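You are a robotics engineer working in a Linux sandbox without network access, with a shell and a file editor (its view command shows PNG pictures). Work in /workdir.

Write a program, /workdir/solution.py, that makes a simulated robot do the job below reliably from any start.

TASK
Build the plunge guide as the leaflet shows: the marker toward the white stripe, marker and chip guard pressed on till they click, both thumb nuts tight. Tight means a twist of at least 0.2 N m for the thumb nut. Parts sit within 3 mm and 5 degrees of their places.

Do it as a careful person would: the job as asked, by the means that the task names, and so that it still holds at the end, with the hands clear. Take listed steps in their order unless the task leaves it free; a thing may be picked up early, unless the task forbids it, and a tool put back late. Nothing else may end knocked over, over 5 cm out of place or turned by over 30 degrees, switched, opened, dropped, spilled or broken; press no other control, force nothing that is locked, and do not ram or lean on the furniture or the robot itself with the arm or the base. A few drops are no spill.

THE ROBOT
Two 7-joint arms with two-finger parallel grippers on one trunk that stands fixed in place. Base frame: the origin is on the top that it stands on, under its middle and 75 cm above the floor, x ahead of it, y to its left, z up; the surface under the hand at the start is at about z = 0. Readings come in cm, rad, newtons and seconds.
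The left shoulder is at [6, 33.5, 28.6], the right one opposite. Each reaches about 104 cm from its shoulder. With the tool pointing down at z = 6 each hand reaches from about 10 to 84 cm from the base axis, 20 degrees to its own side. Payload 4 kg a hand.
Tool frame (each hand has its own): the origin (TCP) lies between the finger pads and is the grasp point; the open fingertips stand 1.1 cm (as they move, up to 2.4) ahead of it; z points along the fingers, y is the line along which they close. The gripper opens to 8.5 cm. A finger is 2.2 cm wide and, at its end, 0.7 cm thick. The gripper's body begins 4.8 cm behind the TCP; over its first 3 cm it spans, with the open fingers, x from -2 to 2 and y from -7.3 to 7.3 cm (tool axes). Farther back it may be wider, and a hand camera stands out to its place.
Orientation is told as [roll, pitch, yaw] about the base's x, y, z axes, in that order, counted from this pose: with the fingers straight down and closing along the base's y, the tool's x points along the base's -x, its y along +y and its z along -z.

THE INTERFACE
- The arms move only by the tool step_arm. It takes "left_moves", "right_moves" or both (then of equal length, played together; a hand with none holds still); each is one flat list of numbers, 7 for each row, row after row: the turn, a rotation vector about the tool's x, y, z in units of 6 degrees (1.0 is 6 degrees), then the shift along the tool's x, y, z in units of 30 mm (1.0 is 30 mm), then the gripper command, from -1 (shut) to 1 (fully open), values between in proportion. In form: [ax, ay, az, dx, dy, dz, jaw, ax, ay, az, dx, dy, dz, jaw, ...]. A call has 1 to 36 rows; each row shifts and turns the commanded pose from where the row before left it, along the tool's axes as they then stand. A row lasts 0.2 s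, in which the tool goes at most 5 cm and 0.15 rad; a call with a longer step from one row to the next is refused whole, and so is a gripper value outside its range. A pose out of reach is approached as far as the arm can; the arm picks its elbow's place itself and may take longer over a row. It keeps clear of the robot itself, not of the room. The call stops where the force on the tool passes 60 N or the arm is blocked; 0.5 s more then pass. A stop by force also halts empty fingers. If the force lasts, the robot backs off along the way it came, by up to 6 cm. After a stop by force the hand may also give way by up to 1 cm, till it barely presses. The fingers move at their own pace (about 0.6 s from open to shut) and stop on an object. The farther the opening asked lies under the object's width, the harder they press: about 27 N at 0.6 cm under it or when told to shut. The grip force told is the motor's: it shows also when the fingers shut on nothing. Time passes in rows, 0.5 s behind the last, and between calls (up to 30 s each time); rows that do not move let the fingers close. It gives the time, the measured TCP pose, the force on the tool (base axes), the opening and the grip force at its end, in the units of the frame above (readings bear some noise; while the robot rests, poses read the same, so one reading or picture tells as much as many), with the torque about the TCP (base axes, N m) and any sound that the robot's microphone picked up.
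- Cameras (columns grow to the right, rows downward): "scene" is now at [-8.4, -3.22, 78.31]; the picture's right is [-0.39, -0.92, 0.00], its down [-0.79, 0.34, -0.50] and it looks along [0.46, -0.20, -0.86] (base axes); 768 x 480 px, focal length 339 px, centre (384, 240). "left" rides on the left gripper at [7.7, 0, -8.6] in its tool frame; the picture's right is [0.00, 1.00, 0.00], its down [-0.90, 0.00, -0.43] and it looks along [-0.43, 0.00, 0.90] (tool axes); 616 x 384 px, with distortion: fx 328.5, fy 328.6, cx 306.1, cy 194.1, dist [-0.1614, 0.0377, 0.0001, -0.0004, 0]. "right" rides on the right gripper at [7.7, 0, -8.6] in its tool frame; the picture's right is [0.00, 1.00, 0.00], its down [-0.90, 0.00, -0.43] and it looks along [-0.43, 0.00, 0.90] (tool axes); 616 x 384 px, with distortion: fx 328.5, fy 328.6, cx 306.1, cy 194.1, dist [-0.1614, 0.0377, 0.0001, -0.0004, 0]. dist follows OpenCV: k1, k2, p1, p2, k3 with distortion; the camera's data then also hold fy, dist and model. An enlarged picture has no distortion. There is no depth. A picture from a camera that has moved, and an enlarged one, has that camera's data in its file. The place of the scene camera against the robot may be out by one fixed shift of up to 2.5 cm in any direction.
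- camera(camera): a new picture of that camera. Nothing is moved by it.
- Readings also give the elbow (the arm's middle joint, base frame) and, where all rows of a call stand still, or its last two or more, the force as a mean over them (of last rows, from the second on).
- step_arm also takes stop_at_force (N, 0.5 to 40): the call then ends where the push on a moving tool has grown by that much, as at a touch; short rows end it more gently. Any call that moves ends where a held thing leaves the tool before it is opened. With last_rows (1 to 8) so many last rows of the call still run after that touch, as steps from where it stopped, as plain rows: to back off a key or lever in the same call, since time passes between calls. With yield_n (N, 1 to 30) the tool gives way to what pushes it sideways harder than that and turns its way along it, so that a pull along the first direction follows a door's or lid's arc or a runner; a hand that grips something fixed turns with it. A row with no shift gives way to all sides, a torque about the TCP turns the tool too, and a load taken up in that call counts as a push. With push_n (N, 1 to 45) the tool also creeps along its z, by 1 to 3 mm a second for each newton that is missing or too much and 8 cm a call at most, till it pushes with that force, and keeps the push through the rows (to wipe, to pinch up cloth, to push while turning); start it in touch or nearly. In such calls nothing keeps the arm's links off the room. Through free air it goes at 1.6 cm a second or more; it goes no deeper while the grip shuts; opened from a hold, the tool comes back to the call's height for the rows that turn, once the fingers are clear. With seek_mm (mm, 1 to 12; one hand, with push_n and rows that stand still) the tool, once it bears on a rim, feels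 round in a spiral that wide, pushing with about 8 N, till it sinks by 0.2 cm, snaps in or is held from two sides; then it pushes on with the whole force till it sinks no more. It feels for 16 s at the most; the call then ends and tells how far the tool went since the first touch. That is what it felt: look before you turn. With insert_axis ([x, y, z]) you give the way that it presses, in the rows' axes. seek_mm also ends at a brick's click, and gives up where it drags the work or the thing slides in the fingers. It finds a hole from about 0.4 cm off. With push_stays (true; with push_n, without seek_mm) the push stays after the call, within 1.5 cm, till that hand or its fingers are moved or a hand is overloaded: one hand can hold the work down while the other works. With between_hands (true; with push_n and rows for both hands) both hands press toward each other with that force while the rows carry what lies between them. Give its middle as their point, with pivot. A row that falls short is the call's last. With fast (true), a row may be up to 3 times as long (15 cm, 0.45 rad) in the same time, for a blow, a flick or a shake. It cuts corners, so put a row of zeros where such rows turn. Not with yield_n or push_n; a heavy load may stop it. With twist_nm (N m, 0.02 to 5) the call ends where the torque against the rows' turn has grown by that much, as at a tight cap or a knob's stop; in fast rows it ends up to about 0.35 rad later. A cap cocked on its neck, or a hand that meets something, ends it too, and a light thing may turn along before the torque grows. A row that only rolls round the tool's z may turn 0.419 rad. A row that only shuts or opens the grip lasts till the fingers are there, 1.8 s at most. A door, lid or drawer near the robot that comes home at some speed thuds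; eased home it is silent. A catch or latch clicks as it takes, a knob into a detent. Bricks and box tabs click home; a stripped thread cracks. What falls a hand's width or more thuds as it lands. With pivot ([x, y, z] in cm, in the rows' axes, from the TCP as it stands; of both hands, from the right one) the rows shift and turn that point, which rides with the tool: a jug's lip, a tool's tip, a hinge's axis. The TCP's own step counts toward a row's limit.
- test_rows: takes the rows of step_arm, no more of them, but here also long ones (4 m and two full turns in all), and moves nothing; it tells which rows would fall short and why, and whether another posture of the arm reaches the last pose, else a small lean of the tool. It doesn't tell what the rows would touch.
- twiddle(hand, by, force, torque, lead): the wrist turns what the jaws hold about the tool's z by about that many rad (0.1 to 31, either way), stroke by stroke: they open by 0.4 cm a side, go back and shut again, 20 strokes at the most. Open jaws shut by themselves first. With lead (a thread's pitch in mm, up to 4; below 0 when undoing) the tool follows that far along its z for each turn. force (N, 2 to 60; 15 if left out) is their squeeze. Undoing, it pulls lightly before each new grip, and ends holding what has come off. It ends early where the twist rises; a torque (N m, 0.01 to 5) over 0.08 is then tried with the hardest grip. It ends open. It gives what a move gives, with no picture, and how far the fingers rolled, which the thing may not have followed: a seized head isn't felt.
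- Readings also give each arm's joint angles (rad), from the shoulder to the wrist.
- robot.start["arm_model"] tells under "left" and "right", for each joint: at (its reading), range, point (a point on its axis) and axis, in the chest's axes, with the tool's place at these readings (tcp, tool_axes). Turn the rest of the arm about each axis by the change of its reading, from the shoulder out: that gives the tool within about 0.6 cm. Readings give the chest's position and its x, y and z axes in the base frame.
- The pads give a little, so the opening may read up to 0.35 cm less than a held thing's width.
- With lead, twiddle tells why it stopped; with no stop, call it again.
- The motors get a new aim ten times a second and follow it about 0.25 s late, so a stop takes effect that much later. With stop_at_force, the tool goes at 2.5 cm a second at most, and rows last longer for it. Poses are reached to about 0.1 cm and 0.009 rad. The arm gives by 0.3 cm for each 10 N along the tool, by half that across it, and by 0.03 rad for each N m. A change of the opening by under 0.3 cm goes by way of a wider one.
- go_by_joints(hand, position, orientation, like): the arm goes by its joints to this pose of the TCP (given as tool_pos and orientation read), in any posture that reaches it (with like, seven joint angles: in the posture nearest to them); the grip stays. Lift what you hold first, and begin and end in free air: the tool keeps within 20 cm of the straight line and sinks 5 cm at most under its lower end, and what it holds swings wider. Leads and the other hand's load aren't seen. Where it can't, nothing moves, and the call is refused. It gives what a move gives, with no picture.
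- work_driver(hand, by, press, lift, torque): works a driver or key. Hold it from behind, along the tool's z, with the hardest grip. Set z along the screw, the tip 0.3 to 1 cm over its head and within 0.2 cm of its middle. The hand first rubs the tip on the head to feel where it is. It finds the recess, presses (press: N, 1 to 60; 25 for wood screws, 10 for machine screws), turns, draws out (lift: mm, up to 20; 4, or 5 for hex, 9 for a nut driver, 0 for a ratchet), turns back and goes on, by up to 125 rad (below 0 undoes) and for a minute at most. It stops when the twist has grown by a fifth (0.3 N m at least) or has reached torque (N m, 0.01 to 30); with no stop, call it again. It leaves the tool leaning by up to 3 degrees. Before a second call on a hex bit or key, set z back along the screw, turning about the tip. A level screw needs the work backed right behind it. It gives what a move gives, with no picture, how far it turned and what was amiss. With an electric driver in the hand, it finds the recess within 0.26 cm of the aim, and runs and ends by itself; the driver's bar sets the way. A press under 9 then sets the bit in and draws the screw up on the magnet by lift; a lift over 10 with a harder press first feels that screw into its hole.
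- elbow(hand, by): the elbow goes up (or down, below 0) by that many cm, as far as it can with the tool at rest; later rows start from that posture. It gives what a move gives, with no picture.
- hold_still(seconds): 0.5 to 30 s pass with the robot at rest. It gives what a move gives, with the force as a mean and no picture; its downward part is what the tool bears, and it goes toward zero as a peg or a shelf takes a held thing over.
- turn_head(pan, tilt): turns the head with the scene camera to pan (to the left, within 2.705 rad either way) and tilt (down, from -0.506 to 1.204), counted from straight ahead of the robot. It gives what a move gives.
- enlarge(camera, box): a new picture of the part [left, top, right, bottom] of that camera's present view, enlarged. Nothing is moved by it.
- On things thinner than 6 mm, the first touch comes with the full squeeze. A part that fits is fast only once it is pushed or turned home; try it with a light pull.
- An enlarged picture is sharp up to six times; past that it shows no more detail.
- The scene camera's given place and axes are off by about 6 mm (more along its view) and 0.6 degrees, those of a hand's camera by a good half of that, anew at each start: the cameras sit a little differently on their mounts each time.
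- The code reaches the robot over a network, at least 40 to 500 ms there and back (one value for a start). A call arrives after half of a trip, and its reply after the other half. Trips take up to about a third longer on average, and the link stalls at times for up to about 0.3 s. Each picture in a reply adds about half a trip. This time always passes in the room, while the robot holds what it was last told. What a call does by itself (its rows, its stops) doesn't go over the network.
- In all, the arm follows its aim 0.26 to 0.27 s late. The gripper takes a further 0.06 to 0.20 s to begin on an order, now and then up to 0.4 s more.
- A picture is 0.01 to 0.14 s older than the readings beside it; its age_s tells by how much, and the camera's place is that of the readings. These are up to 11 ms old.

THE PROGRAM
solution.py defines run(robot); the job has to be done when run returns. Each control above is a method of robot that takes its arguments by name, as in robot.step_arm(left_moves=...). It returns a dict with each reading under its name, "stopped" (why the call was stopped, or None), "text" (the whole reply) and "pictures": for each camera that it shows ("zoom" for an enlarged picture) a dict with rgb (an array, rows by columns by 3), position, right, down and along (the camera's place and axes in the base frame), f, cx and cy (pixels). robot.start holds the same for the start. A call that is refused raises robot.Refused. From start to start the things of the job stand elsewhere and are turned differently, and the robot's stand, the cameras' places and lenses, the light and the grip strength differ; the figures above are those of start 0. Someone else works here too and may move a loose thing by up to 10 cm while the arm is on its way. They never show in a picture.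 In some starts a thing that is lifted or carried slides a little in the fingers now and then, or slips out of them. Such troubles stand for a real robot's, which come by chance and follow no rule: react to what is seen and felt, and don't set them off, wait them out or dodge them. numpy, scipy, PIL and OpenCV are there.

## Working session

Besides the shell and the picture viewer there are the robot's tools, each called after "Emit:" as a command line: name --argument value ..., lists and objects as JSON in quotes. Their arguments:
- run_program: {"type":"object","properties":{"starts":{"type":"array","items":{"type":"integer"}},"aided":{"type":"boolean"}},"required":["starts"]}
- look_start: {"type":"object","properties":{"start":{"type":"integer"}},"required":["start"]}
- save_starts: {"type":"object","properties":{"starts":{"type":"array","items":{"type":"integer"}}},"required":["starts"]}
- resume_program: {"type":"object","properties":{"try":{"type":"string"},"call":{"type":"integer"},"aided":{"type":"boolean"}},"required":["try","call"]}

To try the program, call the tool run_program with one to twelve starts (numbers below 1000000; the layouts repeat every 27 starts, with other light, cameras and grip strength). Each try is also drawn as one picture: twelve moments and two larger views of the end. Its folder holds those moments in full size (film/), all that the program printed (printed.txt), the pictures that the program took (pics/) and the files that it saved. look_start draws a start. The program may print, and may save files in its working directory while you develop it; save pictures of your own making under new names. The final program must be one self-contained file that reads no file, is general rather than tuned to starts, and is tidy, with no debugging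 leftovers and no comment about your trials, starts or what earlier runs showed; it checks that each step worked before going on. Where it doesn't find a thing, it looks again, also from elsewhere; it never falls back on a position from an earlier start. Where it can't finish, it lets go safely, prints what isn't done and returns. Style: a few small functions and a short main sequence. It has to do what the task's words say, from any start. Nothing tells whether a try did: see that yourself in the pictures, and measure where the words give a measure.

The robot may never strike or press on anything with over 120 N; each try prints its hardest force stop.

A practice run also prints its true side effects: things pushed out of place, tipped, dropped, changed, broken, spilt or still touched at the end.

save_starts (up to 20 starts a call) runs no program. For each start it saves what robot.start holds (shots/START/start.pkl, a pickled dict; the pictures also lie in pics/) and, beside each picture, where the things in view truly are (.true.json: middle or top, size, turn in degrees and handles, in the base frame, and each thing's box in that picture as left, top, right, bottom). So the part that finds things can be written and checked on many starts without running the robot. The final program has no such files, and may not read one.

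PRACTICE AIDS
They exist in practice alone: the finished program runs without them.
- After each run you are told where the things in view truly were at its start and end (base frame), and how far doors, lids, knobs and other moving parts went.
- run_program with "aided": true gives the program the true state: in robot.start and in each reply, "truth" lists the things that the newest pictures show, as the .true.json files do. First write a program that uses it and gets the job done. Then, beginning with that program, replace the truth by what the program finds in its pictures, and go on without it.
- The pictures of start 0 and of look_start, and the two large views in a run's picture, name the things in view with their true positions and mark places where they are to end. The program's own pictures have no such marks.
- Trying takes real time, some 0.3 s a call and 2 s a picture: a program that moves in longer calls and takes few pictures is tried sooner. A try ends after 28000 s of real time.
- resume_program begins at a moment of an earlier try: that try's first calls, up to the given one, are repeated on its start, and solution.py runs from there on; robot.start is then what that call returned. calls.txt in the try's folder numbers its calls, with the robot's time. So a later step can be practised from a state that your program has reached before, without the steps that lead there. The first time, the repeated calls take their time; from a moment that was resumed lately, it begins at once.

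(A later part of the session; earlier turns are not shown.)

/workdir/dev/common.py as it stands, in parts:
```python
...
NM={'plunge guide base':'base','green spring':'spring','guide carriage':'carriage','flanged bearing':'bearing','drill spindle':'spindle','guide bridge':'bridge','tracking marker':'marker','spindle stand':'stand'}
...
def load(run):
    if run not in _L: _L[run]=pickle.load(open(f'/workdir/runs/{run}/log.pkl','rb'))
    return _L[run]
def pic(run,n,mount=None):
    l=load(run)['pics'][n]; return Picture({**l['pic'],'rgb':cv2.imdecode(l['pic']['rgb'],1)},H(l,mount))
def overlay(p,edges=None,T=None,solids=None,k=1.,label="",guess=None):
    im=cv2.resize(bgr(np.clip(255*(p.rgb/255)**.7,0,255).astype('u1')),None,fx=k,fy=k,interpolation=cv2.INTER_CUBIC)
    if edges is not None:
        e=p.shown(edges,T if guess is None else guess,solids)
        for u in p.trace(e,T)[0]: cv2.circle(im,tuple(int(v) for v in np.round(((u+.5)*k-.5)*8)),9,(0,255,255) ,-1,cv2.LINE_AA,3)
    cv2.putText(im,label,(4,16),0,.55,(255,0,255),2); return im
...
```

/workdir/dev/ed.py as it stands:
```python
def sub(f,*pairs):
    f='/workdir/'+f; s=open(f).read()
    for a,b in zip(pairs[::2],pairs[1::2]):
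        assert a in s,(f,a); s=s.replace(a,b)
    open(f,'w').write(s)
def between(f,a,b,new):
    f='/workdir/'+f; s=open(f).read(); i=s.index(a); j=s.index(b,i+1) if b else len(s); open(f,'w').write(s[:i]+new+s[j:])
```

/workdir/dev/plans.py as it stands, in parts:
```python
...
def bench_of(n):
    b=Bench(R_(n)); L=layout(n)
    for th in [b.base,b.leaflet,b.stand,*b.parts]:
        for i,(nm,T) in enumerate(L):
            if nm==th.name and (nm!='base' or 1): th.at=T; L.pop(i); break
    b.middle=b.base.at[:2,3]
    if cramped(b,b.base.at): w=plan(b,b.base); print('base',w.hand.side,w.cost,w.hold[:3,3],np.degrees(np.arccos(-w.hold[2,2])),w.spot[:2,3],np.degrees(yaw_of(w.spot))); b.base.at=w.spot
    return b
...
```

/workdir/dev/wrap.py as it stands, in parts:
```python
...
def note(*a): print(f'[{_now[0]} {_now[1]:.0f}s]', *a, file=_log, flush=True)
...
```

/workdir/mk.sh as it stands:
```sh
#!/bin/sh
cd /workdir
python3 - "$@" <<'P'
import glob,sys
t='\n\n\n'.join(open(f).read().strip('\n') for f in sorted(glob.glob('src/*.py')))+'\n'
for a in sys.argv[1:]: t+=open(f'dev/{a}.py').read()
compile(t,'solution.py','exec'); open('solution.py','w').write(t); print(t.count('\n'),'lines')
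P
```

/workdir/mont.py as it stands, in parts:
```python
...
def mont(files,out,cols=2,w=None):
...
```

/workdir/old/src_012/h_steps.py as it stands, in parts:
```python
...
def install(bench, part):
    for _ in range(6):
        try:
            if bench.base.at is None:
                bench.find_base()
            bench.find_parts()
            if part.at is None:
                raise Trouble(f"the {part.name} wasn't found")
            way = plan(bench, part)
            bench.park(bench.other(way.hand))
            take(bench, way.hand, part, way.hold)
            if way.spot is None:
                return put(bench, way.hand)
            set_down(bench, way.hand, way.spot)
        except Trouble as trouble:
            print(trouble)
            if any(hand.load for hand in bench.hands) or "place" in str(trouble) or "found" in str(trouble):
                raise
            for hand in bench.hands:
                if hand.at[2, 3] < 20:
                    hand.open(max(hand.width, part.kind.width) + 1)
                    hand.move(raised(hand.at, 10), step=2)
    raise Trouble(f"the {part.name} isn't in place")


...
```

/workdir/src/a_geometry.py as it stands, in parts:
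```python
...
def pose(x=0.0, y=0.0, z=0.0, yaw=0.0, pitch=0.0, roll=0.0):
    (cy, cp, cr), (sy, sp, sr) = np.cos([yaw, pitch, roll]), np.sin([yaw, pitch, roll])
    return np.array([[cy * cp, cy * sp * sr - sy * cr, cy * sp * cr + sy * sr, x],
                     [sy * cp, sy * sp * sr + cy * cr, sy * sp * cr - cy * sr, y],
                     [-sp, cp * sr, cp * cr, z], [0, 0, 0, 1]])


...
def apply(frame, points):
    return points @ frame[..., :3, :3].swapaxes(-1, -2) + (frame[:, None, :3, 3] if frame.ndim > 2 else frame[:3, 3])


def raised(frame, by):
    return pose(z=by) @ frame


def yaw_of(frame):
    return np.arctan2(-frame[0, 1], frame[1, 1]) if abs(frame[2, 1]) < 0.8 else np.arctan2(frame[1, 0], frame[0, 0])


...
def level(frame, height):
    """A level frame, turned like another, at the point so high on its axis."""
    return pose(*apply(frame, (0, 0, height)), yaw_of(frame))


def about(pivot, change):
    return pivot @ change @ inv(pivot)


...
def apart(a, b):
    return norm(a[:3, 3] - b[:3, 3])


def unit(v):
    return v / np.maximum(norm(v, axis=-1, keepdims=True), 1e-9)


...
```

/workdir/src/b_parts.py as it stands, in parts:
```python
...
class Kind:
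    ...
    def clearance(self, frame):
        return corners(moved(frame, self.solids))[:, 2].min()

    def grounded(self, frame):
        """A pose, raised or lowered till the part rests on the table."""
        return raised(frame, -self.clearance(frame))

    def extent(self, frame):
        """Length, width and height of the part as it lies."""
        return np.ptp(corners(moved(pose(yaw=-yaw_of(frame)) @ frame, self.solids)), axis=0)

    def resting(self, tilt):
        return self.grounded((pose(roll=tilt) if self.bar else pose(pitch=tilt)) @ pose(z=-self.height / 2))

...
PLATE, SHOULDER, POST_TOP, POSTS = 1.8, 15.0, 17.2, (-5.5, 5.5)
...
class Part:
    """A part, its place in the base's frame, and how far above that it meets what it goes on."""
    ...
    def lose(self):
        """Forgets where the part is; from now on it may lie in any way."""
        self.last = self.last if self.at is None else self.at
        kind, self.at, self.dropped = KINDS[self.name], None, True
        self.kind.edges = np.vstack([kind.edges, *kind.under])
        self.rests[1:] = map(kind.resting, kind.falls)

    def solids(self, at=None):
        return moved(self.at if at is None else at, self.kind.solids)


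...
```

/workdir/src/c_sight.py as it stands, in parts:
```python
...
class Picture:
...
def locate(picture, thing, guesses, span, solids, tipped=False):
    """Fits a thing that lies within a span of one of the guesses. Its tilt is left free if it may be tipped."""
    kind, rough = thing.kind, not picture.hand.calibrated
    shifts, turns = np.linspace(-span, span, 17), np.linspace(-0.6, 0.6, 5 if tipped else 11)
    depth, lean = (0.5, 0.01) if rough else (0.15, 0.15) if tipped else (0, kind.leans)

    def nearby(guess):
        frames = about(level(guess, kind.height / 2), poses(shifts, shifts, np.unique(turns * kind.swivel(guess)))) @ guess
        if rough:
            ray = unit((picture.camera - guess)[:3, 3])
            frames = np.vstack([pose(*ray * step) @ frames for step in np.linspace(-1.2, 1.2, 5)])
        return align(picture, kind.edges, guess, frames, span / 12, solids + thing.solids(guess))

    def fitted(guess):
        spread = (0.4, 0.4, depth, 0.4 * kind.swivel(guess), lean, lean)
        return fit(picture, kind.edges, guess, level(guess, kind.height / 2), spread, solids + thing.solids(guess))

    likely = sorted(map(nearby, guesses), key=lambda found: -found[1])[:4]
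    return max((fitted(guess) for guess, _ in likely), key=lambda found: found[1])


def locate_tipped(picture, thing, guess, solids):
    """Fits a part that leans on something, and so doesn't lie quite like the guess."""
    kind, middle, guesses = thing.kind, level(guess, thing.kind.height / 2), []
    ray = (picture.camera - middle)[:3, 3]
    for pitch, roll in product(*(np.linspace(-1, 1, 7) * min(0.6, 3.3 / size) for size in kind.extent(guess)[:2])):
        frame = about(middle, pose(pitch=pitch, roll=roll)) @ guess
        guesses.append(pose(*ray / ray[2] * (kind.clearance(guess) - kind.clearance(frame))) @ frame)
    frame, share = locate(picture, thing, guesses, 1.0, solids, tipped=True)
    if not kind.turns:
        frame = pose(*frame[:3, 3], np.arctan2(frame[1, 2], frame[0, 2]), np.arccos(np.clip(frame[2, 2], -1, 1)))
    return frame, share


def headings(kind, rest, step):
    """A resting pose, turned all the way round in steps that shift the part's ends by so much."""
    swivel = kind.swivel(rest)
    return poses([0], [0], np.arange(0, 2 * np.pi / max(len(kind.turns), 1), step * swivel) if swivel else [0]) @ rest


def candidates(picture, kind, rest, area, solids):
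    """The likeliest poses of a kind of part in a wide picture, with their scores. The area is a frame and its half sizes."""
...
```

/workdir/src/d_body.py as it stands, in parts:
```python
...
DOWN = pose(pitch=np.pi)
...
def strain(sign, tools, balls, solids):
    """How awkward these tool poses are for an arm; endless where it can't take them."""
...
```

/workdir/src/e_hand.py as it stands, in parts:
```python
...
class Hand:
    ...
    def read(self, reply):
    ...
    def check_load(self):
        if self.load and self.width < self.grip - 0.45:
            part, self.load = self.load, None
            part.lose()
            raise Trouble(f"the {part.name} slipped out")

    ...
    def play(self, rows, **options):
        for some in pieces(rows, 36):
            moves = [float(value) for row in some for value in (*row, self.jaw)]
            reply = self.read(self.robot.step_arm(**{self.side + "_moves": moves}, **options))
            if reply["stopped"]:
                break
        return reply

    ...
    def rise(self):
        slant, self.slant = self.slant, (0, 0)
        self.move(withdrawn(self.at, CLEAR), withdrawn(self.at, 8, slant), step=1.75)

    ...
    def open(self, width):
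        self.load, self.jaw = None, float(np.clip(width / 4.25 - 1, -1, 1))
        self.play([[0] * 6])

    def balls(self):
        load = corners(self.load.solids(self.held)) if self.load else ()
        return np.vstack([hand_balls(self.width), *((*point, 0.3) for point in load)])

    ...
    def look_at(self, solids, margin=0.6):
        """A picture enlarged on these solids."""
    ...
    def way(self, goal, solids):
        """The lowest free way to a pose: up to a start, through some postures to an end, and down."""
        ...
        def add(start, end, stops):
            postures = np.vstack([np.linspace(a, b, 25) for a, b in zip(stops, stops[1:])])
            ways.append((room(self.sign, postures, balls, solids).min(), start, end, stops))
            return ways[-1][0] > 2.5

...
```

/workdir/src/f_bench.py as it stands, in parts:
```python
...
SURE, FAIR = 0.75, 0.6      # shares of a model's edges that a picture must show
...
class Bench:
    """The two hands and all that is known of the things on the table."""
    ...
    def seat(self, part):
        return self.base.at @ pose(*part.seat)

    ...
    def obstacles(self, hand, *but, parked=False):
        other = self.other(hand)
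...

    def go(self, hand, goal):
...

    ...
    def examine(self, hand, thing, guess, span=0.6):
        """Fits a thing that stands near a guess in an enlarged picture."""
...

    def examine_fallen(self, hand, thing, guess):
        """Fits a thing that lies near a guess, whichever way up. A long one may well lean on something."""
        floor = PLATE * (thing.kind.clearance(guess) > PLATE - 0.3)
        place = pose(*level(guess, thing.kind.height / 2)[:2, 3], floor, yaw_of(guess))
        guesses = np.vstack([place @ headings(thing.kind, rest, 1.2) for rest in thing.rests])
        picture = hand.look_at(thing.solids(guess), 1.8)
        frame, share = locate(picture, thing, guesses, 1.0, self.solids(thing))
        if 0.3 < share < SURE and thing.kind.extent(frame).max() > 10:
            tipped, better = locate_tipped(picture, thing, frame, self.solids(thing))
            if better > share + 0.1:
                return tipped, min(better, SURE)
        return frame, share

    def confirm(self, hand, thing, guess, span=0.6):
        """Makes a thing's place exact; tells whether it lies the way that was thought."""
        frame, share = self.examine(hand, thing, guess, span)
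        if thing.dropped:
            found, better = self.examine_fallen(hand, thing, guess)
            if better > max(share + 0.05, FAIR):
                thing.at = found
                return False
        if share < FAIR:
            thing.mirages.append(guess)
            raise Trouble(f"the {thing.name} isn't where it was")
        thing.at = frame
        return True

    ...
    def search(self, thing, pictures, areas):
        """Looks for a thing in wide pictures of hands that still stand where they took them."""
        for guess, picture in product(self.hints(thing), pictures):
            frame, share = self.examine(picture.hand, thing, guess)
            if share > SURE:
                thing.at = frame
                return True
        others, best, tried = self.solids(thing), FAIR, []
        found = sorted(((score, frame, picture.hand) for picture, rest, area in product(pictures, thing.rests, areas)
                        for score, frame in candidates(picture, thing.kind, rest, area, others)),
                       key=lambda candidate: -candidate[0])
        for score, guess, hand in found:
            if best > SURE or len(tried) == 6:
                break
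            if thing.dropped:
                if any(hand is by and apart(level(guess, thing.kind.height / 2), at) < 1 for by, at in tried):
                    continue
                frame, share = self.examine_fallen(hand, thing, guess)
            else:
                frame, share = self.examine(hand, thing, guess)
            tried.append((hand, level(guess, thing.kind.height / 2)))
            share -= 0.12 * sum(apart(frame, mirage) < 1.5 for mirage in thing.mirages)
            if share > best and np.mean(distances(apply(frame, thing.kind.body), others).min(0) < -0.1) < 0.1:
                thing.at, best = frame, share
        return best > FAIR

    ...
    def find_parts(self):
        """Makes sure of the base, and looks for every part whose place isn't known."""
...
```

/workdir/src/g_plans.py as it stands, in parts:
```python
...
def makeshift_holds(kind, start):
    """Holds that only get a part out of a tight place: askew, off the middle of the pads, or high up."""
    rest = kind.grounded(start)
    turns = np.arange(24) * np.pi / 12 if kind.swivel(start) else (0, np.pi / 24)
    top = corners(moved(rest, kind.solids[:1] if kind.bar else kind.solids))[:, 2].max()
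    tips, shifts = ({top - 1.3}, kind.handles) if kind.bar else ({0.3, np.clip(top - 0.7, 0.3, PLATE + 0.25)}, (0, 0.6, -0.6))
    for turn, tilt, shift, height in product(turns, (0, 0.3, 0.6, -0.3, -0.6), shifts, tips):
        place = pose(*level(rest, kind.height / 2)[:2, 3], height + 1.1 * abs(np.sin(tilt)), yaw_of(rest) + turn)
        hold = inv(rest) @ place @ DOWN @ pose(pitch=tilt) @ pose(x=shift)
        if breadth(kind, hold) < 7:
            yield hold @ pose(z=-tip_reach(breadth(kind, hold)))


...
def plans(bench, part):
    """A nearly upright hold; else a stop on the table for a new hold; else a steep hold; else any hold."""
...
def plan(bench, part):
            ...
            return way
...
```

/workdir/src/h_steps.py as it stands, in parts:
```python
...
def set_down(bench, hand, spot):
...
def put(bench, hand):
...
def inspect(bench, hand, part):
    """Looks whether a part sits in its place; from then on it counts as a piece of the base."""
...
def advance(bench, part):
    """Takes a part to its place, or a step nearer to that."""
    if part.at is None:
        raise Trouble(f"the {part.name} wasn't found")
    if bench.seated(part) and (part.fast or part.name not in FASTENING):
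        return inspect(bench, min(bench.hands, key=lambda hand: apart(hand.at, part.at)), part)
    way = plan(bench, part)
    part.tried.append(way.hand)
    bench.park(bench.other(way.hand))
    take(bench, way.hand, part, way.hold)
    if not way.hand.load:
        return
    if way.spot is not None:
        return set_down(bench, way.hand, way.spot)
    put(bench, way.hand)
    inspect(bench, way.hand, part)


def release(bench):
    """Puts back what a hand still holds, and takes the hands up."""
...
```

```bash
cd /workdir; python3 - <<'P'
exec(open('/workdir/dev/ed.py').read())
sub('src/g_plans.py','hold = inv(rest) @ place @ DOWN @ pose(pitch=tilt) @ pose(x=shift)','hold = inv(rest) @ place @ pose(shift) @ DOWN @ pose(pitch=tilt)')
P
cat > dev/fallen.py <<'P'
exec(open('/workdir/dev/common.py').read())
# fallen.py RUN name first count : examine_fallen on the stored enlarged pictures near the truth; candidates in wide ones
run,name,first,count=sys.argv[1],sys.argv[2],int(sys.argv[3]),int(sys.argv[4])
D=load(run); ims=[]; done=set(); th=Part(name); th.lose(); others=None
def truth(n,mid):
    tr=[x for x in D['pics'][n]['truth'] or [] if NM.get(x['name'],x['name'])==name]
    return min(tr,key=lambda x:norm(x['centre']-mid)) if tr else None
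midof=lambda T: apply(T,np.array((0,-1.6*(name=='carriage'),th.kind.height/2)))
for i,f in enumerate(D['fits']):
    n=f['pics'][0]
    if f['name']!=name or D['pics'][n]['call']<=first or n in done or len(ims)>=count: continue
    done.add(n); tr=truth(n,midof(f['T']))
    if not tr or norm((tr['centre']-midof(f['T']))[:2])>3: continue
    p=pic(run,n,f['mount']); others=f['solids'][:-len(th.kind.solids)]; mount=f['mount']
    class B: solids=lambda s,*a: others
    class Hd: look_at=lambda s,*a: p
    t=time.time(); T,sh=Bench.examine_fallen(B(),Hd(),th,f['guess'])
    print(i,D['pics'][n]['call'],f"{f['share']:.2f} -> {sh:.2f} tilt {np.degrees(np.arccos(min(T[2,2],1))):.0f}",(midof(T)-tr['centre']).round(2),tr['tilt'],f'{time.time()-t:.1f}s')
    ims.append(overlay(p,th.kind.edges,T,others+th.solids(T),label=f'{i} {sh:.2f}')); T0=tr['centre']
if ims: mont(ims[:6],'/tmp/a.png',3)
k=0
for n,l in enumerate(D['pics']):
    if l['call']>first and 'dist' in l['pic'] and k<6 and others:
        k+=1; p=pic(run,n); c=sorted(((s,f) for r in th.rests for s,f in candidates(p,th.kind,r,(pose(20),(52,52)),others)),key=lambda x:-x[0])
        print('wide',n,[(round(float(s),2),round(float(norm((midof(f)-T0)[:2])),1)) for s,f in c[:5]])
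P
python3 dev/fallen.py 023_start41 bridge 285 6; cp /tmp/a.png /tmp/b.png; python3 dev/fallen.py 023_start37 carriage 165 3;  cp /tmp/a.png /tmp/c.png; python3 dev/fallen.py 023_start42 carriage 151 3; python3 -c "
import cv2,numpy as np
ims=[cv2.imread(f'/tmp/{c}.png') for c in 'bca']; w=ims[0].shape[1]
cv2.imwrite('/tmp/a.png',np.vstack([cv2.resize(i,(w,i.shape[0]*w//i.shape[1])) for i in ims]))"
```

```text
95 295 0.44 -> 0.77 tilt 90 [-0.1   0.01  0.  ] 90 10.3s
103 296 0.41 -> 0.77 tilt 90 [-0.09  0.01  0.  ] 90 10.4s
111 297 0.28 -> 0.67 tilt 70 [-0.1   0.07  0.09] 90 12.8s
119 298 0.39 -> 0.80 tilt 90 [-0.09  0.01  0.  ] 90 8.4s
127 299 0.33 -> 0.71 tilt 69 [0.1  0.61 0.64] 90 11.5s
135 300 0.27 -> 0.59 tilt 72 [-1.16  0.79  0.07] 90 10.4s
wide 73 [(0.37, 0.5), (0.36, 0.1), (0.35, 0.7), (0.28, 0.7), (0.21, 1.2)]
wide 74 [(0.47, 57.7), (0.46, 53.9), (0.46, 52.2), (0.43, 0.5), (0.33, 65.8)]
wide 84 [(0.56, 57.9), (0.56, 0.1), (0.55, 54.1), (0.54, 0.1), (0.48, 58.0)]
wide 85 [(0.29, 34.6), (0.29, 32.6), (0.29, 33.6), (0.2, 41.0), (0.19, 38.5)]
wide 95 [(0.36, 0.5), (0.36, 0.1), (0.35, 0.9), (0.28, 0.1), (0.25, 33.3)]
wide 96 [(0.5, 36.3), (0.5, 34.6), (0.49, 55.8), (0.32, 35.6), (0.31, 53.3)]
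68 175 0.37 -> 0.63 tilt 56 [0.74 1.16 1.4 ] 14 14.4s
69 176 0.27 -> 0.29 tilt 0 [2.76 0.31 0.9 ] 14 8.7s
71 178 0.15 -> 0.63 tilt 91 [ 1.89 -1.24  1.7 ] 14 12.6s
wide 56 [(0.22, 1.3), (0.19, 1.1), (0.19, 1.7), (0.19, 2.7), (0.12, 0.7)]
wide 57 [(0.27, 1.9), (0.24, 3.3), (0.21, 3.1), (0.11, 27.3), (0.1, 26.3)]
wide 67 [(0.51, 1.9), (0.39, 1.7), (0.38, 3.3), (0.37, 1.4), (0.18, 1.5)]
wide 68 [(0.3, 1.3), (0.26, 1.4), (0.26, 3.5), (0.25, 1.9), (0.12, 1.7)]
wide 78 [(0.25, 7.4), (0.24, 4.9), (0.23, 6.2)]
wide 79 []
62 163 0.16 -> 0.21 tilt 90 [-3.04  0.51  1.06] 17 8.9s
79 188 0.29 -> 0.75 tilt 18 [ 2.91 -0.63  1.01] 17 13.5s
86 199 0.19 -> 0.22 tilt 90 [-2.14 -0.95  1.06] 17 8.9s
wide 48 [(0.21, 24.9), (0.16, 3.3), (0.14, 2.7), (0.11, 2.0)]
wide 49 [(0.2, 4.1), (0.17, 7.1), (0.15, 5.0), (0.11, 28.2), (0.1, 5.8)]
wide 57 [(0.28, 0.4), (0.26, 1.5), (0.22, 3.3), (0.11, 3.9)]
wide 58 [(0.21, 2.7), (0.21, 3.0), (0.17, 0.5)]
wide 69 [(0.24, 4.2), (0.19, 5.2), (0.19, 3.3)]
wide 70 [(0.16, 5.8), (0.14, 5.9), (0.14, 7.1), (0.14, 5.4), (0.12, 6.7)]
```

View /tmp/a.png

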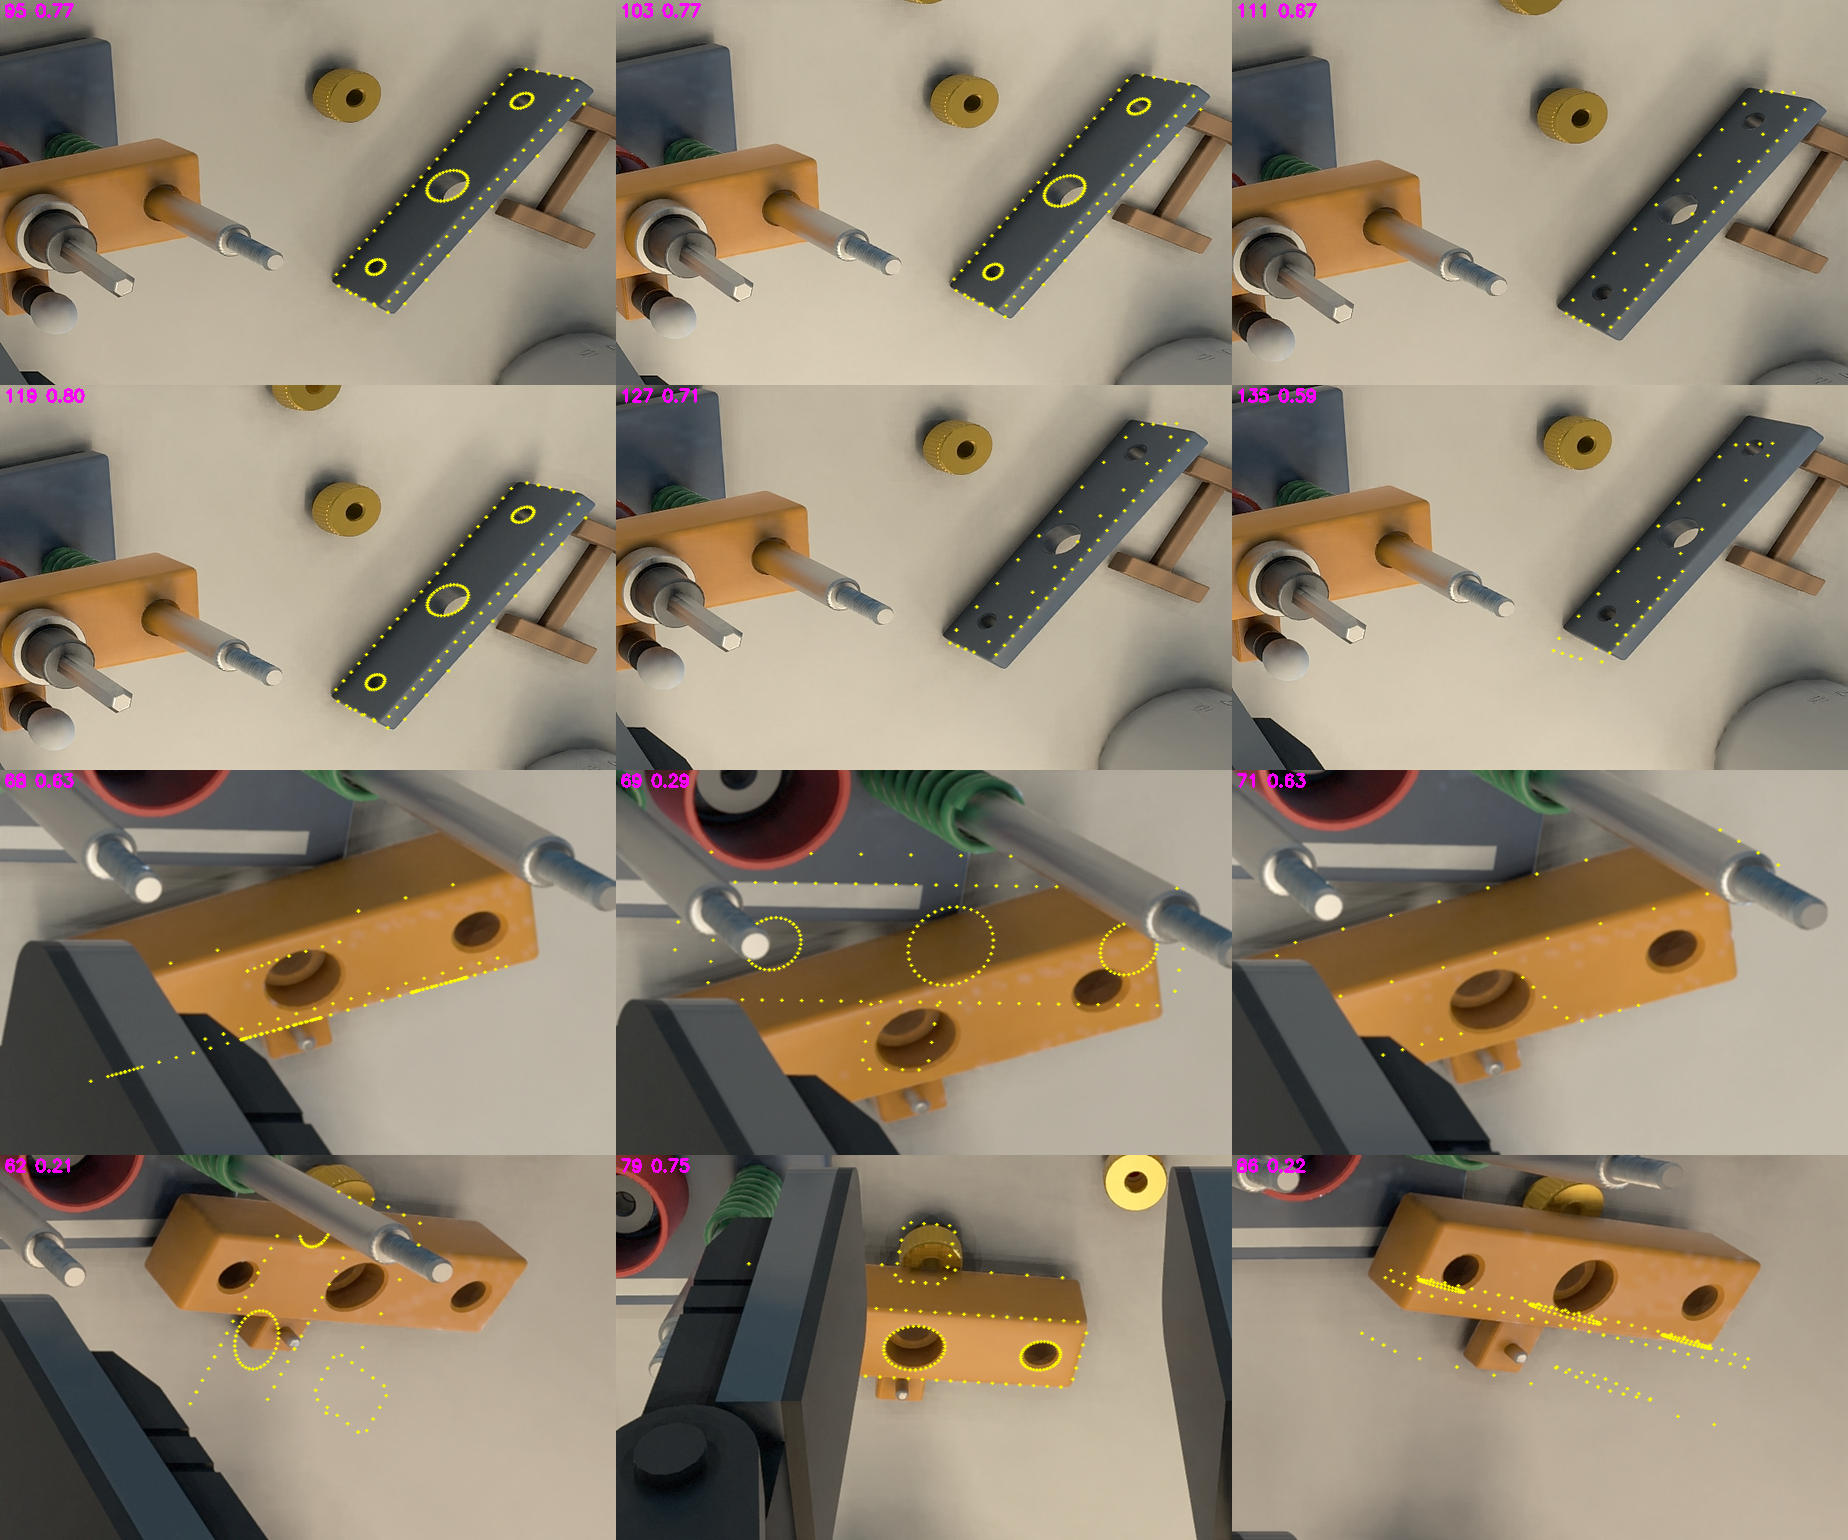

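```bash
cd /workdir; python3 - <<'P'
exec(open('/workdir/dev/ed.py').read())
between('src/c_sight.py','def locate_tipped(','def headings(','''def locate_tipped(picture, thing, frame, solids):
    """Fits a long part that leans on something: first its slope, then how far it has rolled."""
    kind, floor = thing.kind, thing.kind.clearance(frame)
    stages = ((2.5, product((0, np.pi), np.linspace(-0.4, 0.4, 7), [0])),
              (0.9, product((0, np.pi), (-0.05, 0.05), np.linspace(-0.6, 0.6, 7) if kind.bar else [0])))
    for span, tilts in stages:
        pivot = level(frame, kind.height if kind.bar else kind.height / 2)
        ray = (picture.camera - pivot)[:3, 3]
        guesses = [about(pivot, pose(0, 0, 0, *tilt)) @ frame for tilt in tilts]
        guesses = [pose(*ray / ray[2] * (floor - kind.clearance(guess))) @ guess for guess in guesses]
        frame, share = locate(picture, thing, guesses, span, solids, tipped=True)
    if not kind.bar:
        frame = pose(*frame[:3, 3], np.arctan2(frame[1, 2], frame[0, 2]), np.arccos(np.clip(frame[2, 2], -1, 1)))
    return frame, share


''')
sub('src/c_sight.py','''    likely = sorted(map(nearby, guesses)''','''    facing = [guess for guess in guesses if not kind.bar or unit((picture.camera - guess)[:3, 3]) @ guess[:3, 2] > 0.3]
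    likely = sorted(map(nearby, facing or guesses)''')
between('src/f_bench.py','        if 0.3 < share < SURE and','    def confirm(','''        if share < SURE and thing.kind.extent(guess).max() > 10:
            seed = thing.kind.grounded(guess) if abs(guess[2, 1]) < 0.8 else place @ thing.kind.resting(0)
            tipped, better = locate_tipped(picture, thing, raised(seed, floor - thing.kind.clearance(seed)), self.solids(thing))
            if better > share + 0.1:
                return tipped, better
        return frame, share

''')
P
sed -i "s/^k=0/k=9/; s/(midof(T)-tr\['centre'\]).round(2),tr\['tilt'\]/(midof(T)-tr['centre']).round(2),tr['tilt'],round((np.degrees(yaw_of(T))-tr['yaw']+180)%360-180)/" dev/fallen.py
(python3 dev/fallen.py 023_start37 carriage 165 12;  python3 dev/fallen.py 022_start33 bridge 366 10 ) > /tmp/o1 & python3 dev/fallen.py 023_start42 carriage 151 12; python3 dev/fallen.py 023_start41 bridge 285 6; wait; cat /tmp/o1
```

```text
62 163 0.16 -> 0.21 tilt 90 [-3.04  0.51  1.06] 17 79 13.9s
79 188 0.29 -> 0.48 tilt 0 [ 2.12 -0.39 -1.  ] 17 -175 12.1s
86 199 0.19 -> 0.20 tilt 0 [-3.2  -1.44 -1.  ] 17 25 11.5s
93 210 0.24 -> 0.33 tilt 12 [2.05 0.16 0.45] 17 37 15.2s
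103 224 0.17 -> 0.23 tilt 90 [-1.99 -1.26  1.06] 17 19 13.9s
116 245 0.30 -> 0.44 tilt 0 [ 1.53 -0.51 -1.  ] 17 -175 10.5s
128 265 0.35 -> 0.91 tilt 17 [-0.23 -0.08  0.12] 17 -2 11.3s
131 268 0.23 -> 0.34 tilt 16 [2.63 1.18 0.29] 17 29 13.2s
133 270 0.21 -> 0.87 tilt 17 [ 2.85 -0.65  1.05] 17 178 14.4s
140 281 0.22 -> 0.34 tilt 17 [0.32 1.12 0.61] 17 -31 13.4s
152 301 0.21 -> 0.42 tilt 0 [ 1.52 -0.55 -1.  ] 17 -175 12.8s
159 312 0.21 -> 0.20 tilt 0 [-1.62 -1.2  -1.  ] 17 143 14.9s
95 295 0.44 -> 0.77 tilt 90 [-0.1   0.01  0.  ] 90 0 8.1s
103 296 0.41 -> 0.77 tilt 90 [-0.09  0.01  0.  ] 90 -180 8.2s
111 297 0.28 -> 0.61 tilt 7 [ 0.21  0.46 -0.55] 90 -178 12.2s
119 298 0.39 -> 0.80 tilt 90 [-0.09  0.01  0.  ] 90 -180 6.9s
127 299 0.33 -> 0.78 tilt 90 [-0.1   0.02  0.  ] 90 0 6.2s
135 300 0.27 -> 0.61 tilt 8 [ 0.21  0.43 -0.58] 90 3 10.8s
68 175 0.37 -> 0.83 tilt 14 [0.02 0.15 0.36] 14 1 11.9s
69 176 0.27 -> 0.29 tilt 0 [2.76 0.31 0.9 ] 14 -23 10.8s
71 178 0.15 -> 0.45 tilt 15 [0.07 0.21 0.5 ] 14 -11 11.3s
73 180 0.29 -> 0.42 tilt 37 [2.82 1.84 2.79] 14 16 11.9s
77 188 0.43 -> 0.91 tilt 14 [-0.18 -0.22  0.19] 14 2 13.2s
78 189 0.31 -> 0.86 tilt 14 [-0.14 -0.06  0.1 ] 14 1 12.5s
79 190 0.22 -> 0.27 tilt 90 [2.78 1.7  2.96] 14 37 12.2s
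80 191 0.26 -> 0.80 tilt 10 [ 2.3   1.5  -0.18] 14 -179 12.7s
81 192 0.21 -> 0.80 tilt 15 [0.55 1.55 1.83] 14 -2 15.2s
82 193 0.22 -> 0.92 tilt 14 [-0.17 -0.22  0.19] 14 2 14.1s
89 208 0.49 -> 0.92 tilt 14 [-0.08 -0.17  0.19] 14 2 10.8s
90 209 0.33 -> 0.91 tilt 14 [-0.15 -0.11 -0.  ] 14 1 11.5s
126 377 0.59 -> 0.72 tilt 35 [-0.04 -0.07  0.25] 32 180 8.1s
130 378 0.58 -> 0.73 tilt 33 [-0.1  -0.08  0.12] 32 -1 8.4s
134 379 0.59 -> 0.85 tilt 31 [0.   0.02 0.15] 32 180 9.5s
138 380 0.57 -> 0.85 tilt 27 [-0.16 -0.35 -0.41] 32 0 8.8s
146 382 0.22 -> 0.56 tilt 0 [-0.1  -0.04  0.2 ] 32 -180 10.1s
153 390 0.43 -> 0.76 tilt 40 [-0.13 -0.19  0.14] 32 -1 8.6s
157 391 0.46 -> 0.75 tilt 41 [-0.14 -0.21  0.16] 32 179 11.2s
180 403 0.44 -> 0.73 tilt 34 [-0.   -0.1   0.26] 32 0 9.8s
184 404 0.42 -> 0.72 tilt 35 [ 0.07 -0.11  0.49] 32 -2 11.4s
188 405 0.48 -> 0.87 tilt 36 [-0.02 -0.14  0.07] 32 0 12.1s
```

```bash
cd /workdir; python3 - <<'P'
exec(open('/workdir/dev/ed.py').read())
between('src/f_bench.py','    def examine_fallen(','    def confirm(','''    def examine_fallen(self, hand, thing, guess):
        """Fits a thing that lies near a guess. A round one may lie any way up, a long one may lean on something."""
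        kind, picture, solids = thing.kind, hand.look_at(thing.solids(guess), 1.8), self.solids(thing)
        floor = PLATE * (kind.clearance(guess) > PLATE - 0.3)
        place = pose(*level(guess, kind.height / 2)[:2, 3], floor, yaw_of(guess))
        guesses = [guess] if kind.bar else np.vstack([place @ headings(kind, rest, 1.2) for rest in thing.rests])
        frame, share = locate(picture, thing, guesses, 1.0, solids)
        if share < SURE and kind.extent(guess).max() > 10 and abs(guess[2, 1]) < 0.8:
            tipped, better = locate_tipped(picture, thing, raised(kind.grounded(guess), floor), solids)
            if better > share + 0.1:
                return tipped, better
        return frame, share

''')
between('src/f_bench.py','            if thing.dropped:\n                if any','            share -= 0.12','''            middle = level(guess, thing.kind.height / 2)
            if not thing.dropped:
                frame, share = self.examine(hand, thing, guess)
            elif thing.kind.bar or not any(hand is by and apart(middle, at) < 1 for by, at in tried):
                frame, share = self.examine_fallen(hand, thing, guess)
            else:
                continue
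            tried.append((hand, middle))
''')
sub('src/c_sight.py','''    facing = [guess for guess in guesses if not kind.bar or unit((picture.camera - guess)[:3, 3]) @ guess[:3, 2] > 0.3]
    likely = sorted(map(nearby, facing or guesses), key=lambda found: -found[1])[:4]
    return max((fitted(guess) for guess, _ in likely), key=lambda found: found[1])
''','''    facing = [guess for guess in guesses if not kind.bar or unit((picture.camera - guess)[:3, 3]) @ guess[:3, 2] > 0.2]
    likely = sorted(map(nearby, facing), key=lambda found: -found[1])[:4]
    return max((fitted(guess) for guess, _ in likely), key=lambda found: found[1], default=(guesses[0], 0.0))
''')
sub('src/h_steps.py','''    if way.spot is not None:
        return set_down(bench, way.hand, way.spot)
    put(bench, way.hand)
    inspect(bench, way.hand, part)
''','''    if way.spot is None:
        put(bench, way.hand)
        return inspect(bench, way.hand, part)
    set_down(bench, way.hand, way.spot)
    if part.dropped and part.kind.bar:
        part.lose()
        bench.find_parts()
''')
P
cat > /tmp/side.py <<'P'
import sys; sys.argv=sys.argv[:1]
exec(open('/workdir/dev/plans.py').read())
for n,name,rest in((14,'bridge',2),(14,'bridge',3),(14,'carriage',1),(10,'carriage',None)):
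    b=bench_of(n); p=next(p for p in b.parts if p.name==name); T=p.at; p.lose()
    p.at=pose(*T[:2,3],yaw=yaw_of(T))@(p.rests[rest] if rest else p.kind.grounded(pose(pitch=.25,roll=.3)))
    t=time.time(); w=plan(b,p); print(name,w.hand.side,round(w.cost,1),'hold at',(p.at@w.hold)[:3,3],'z',(p.at@w.hold)[:3,2],'spot',w.spot[:3,3],w.spot[:3,2],(w.spot@w.hold)[:3,2],f'{time.time()-t:.0f}s')
P
python3 /tmp/side.py; sed -n 1,40p dev/calls.py
```

```text
bridge left 15.5 hold at [ 20.871 -29.931   4.718] z [-0.279  0.096 -0.955] spot [44.    26.432  1.042] [0.    0.613 0.79 ] [ 0.296  0.755 -0.586] 9s
bridge left 13.0 hold at [ 20.2 -29.7   4.5] z [-0.  0. -1.] spot [44.    27.168  1.042] [-0.    -0.613  0.79 ] [ 0.    -0.79  -0.613] 7s
carriage left 15.1 hold at [ 10.288 -13.472   5.21 ] z [ 0.005 -0.295 -0.955] spot [44.    25.88   1.202] [0.    0.613 0.79 ] [ 0.296  0.755 -0.586] 6s
carriage left 2.5 hold at [12.938 -7.225  5.814] z [ 0.289  0.079 -0.954] spot [ 18.  -16.2   0. ] [0. 0. 1.] [-0.    -0.169 -0.986] 1s
import sys,pickle,numpy as np
# calls.py RUN_startN from to
D=pickle.load(open(f'/workdir/runs/{sys.argv[1]}/log.pkl','rb'))
for i in range(int(sys.argv[2]),int(sys.argv[3])+1):
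    name,kw,r=D['calls'][i-1]
    side='left' if 'left_moves' in kw or kw.get('hand')=='left' or kw.get('camera')=='left' else 'right'
    if name in('enlarge','camera'): print(i,name); continue
    print(i,name,side[0],{k:v for k,v in kw.items() if k not in('position','orientation','like','hand','insert_axis')},r.get('time_s'),r.get(side+'_tool_pos'),r.get(side+'_orientation'),'F',r.get(side+'_ft_force'),'w',r.get(side+'_grip_width'),r.get(side+'_gripper_force'),(r.get('stopped') or '')[:50])
```

```bash
cd /workdir; cat > dev/juggle.py <<'P'


# practice only: drops the same parts again and again, to exercise the recovery
class _Enough(Exception): pass
_bring, _install, _left = bring, install, {}
def bring(bench, hand):
    part = hand.load
    if part not in _left: return _bring(bench, hand)
    note('NOTE in hand', part.name, _left[part])
    if _left[part] == 0:
        set_down(bench, hand, hand.origin); raise _Enough
    _left[part] -= 1; hand.rise()
    rng = np.random.default_rng([bench.parts.index(part), _left[part], int(bench.hands[0].view.given[0, 3] * 1e3)])
    for _ in range(20):
        f = rng.uniform(0, 0.8) ** 2; roll = rng.choice([0, 0, 0.8, -0.8]) * part.kind.bar
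        goal = pose(*(f * (bench.seat(part) - part.at))[:2, 3] + rng.normal(size=2), rng.uniform(0, 10)) @ hand.at @ pose(pitch=rng.uniform(-0.5, 0.5), roll=roll)
        if strain(hand.sign, [goal], hand.balls(), bench.obstacles(hand)) < 3: bench.go(hand, goal); break
    note('DROP', part.name, part.at[:3, 3].round(1)); hand.jaw = 1.0; hand.play([[0] * 6]); hand.width = 0.0; _tries[0] = 0
    try: hand.check_load()
    finally: hand.width = 8.5
_tries = [0]
def install(bench, part):
    if bench.middle[0] < 15 or bench.middle[1] > 17.5: return _install(bench, part)
    if part.name not in _N: return
    _left[part], _tries[0] = _N[part.name], 0
    while _tries[0] < 6:
        _tries[0] += 1
        try: advance(bench, part)
        except Trouble as trouble:
            release(bench); _tries[0] += 2 * (part.at is None and 'found' in str(trouble)); bench.find_parts()
        except _Enough: part.done = True; return
    note('NOTE gave up', part.name); part.done = True
_N = {'carriage': 3, 'bridge': 3, 'spindle': 2}
P
./mk.sh wrap quick juggle
```

```text
1556 lines
```

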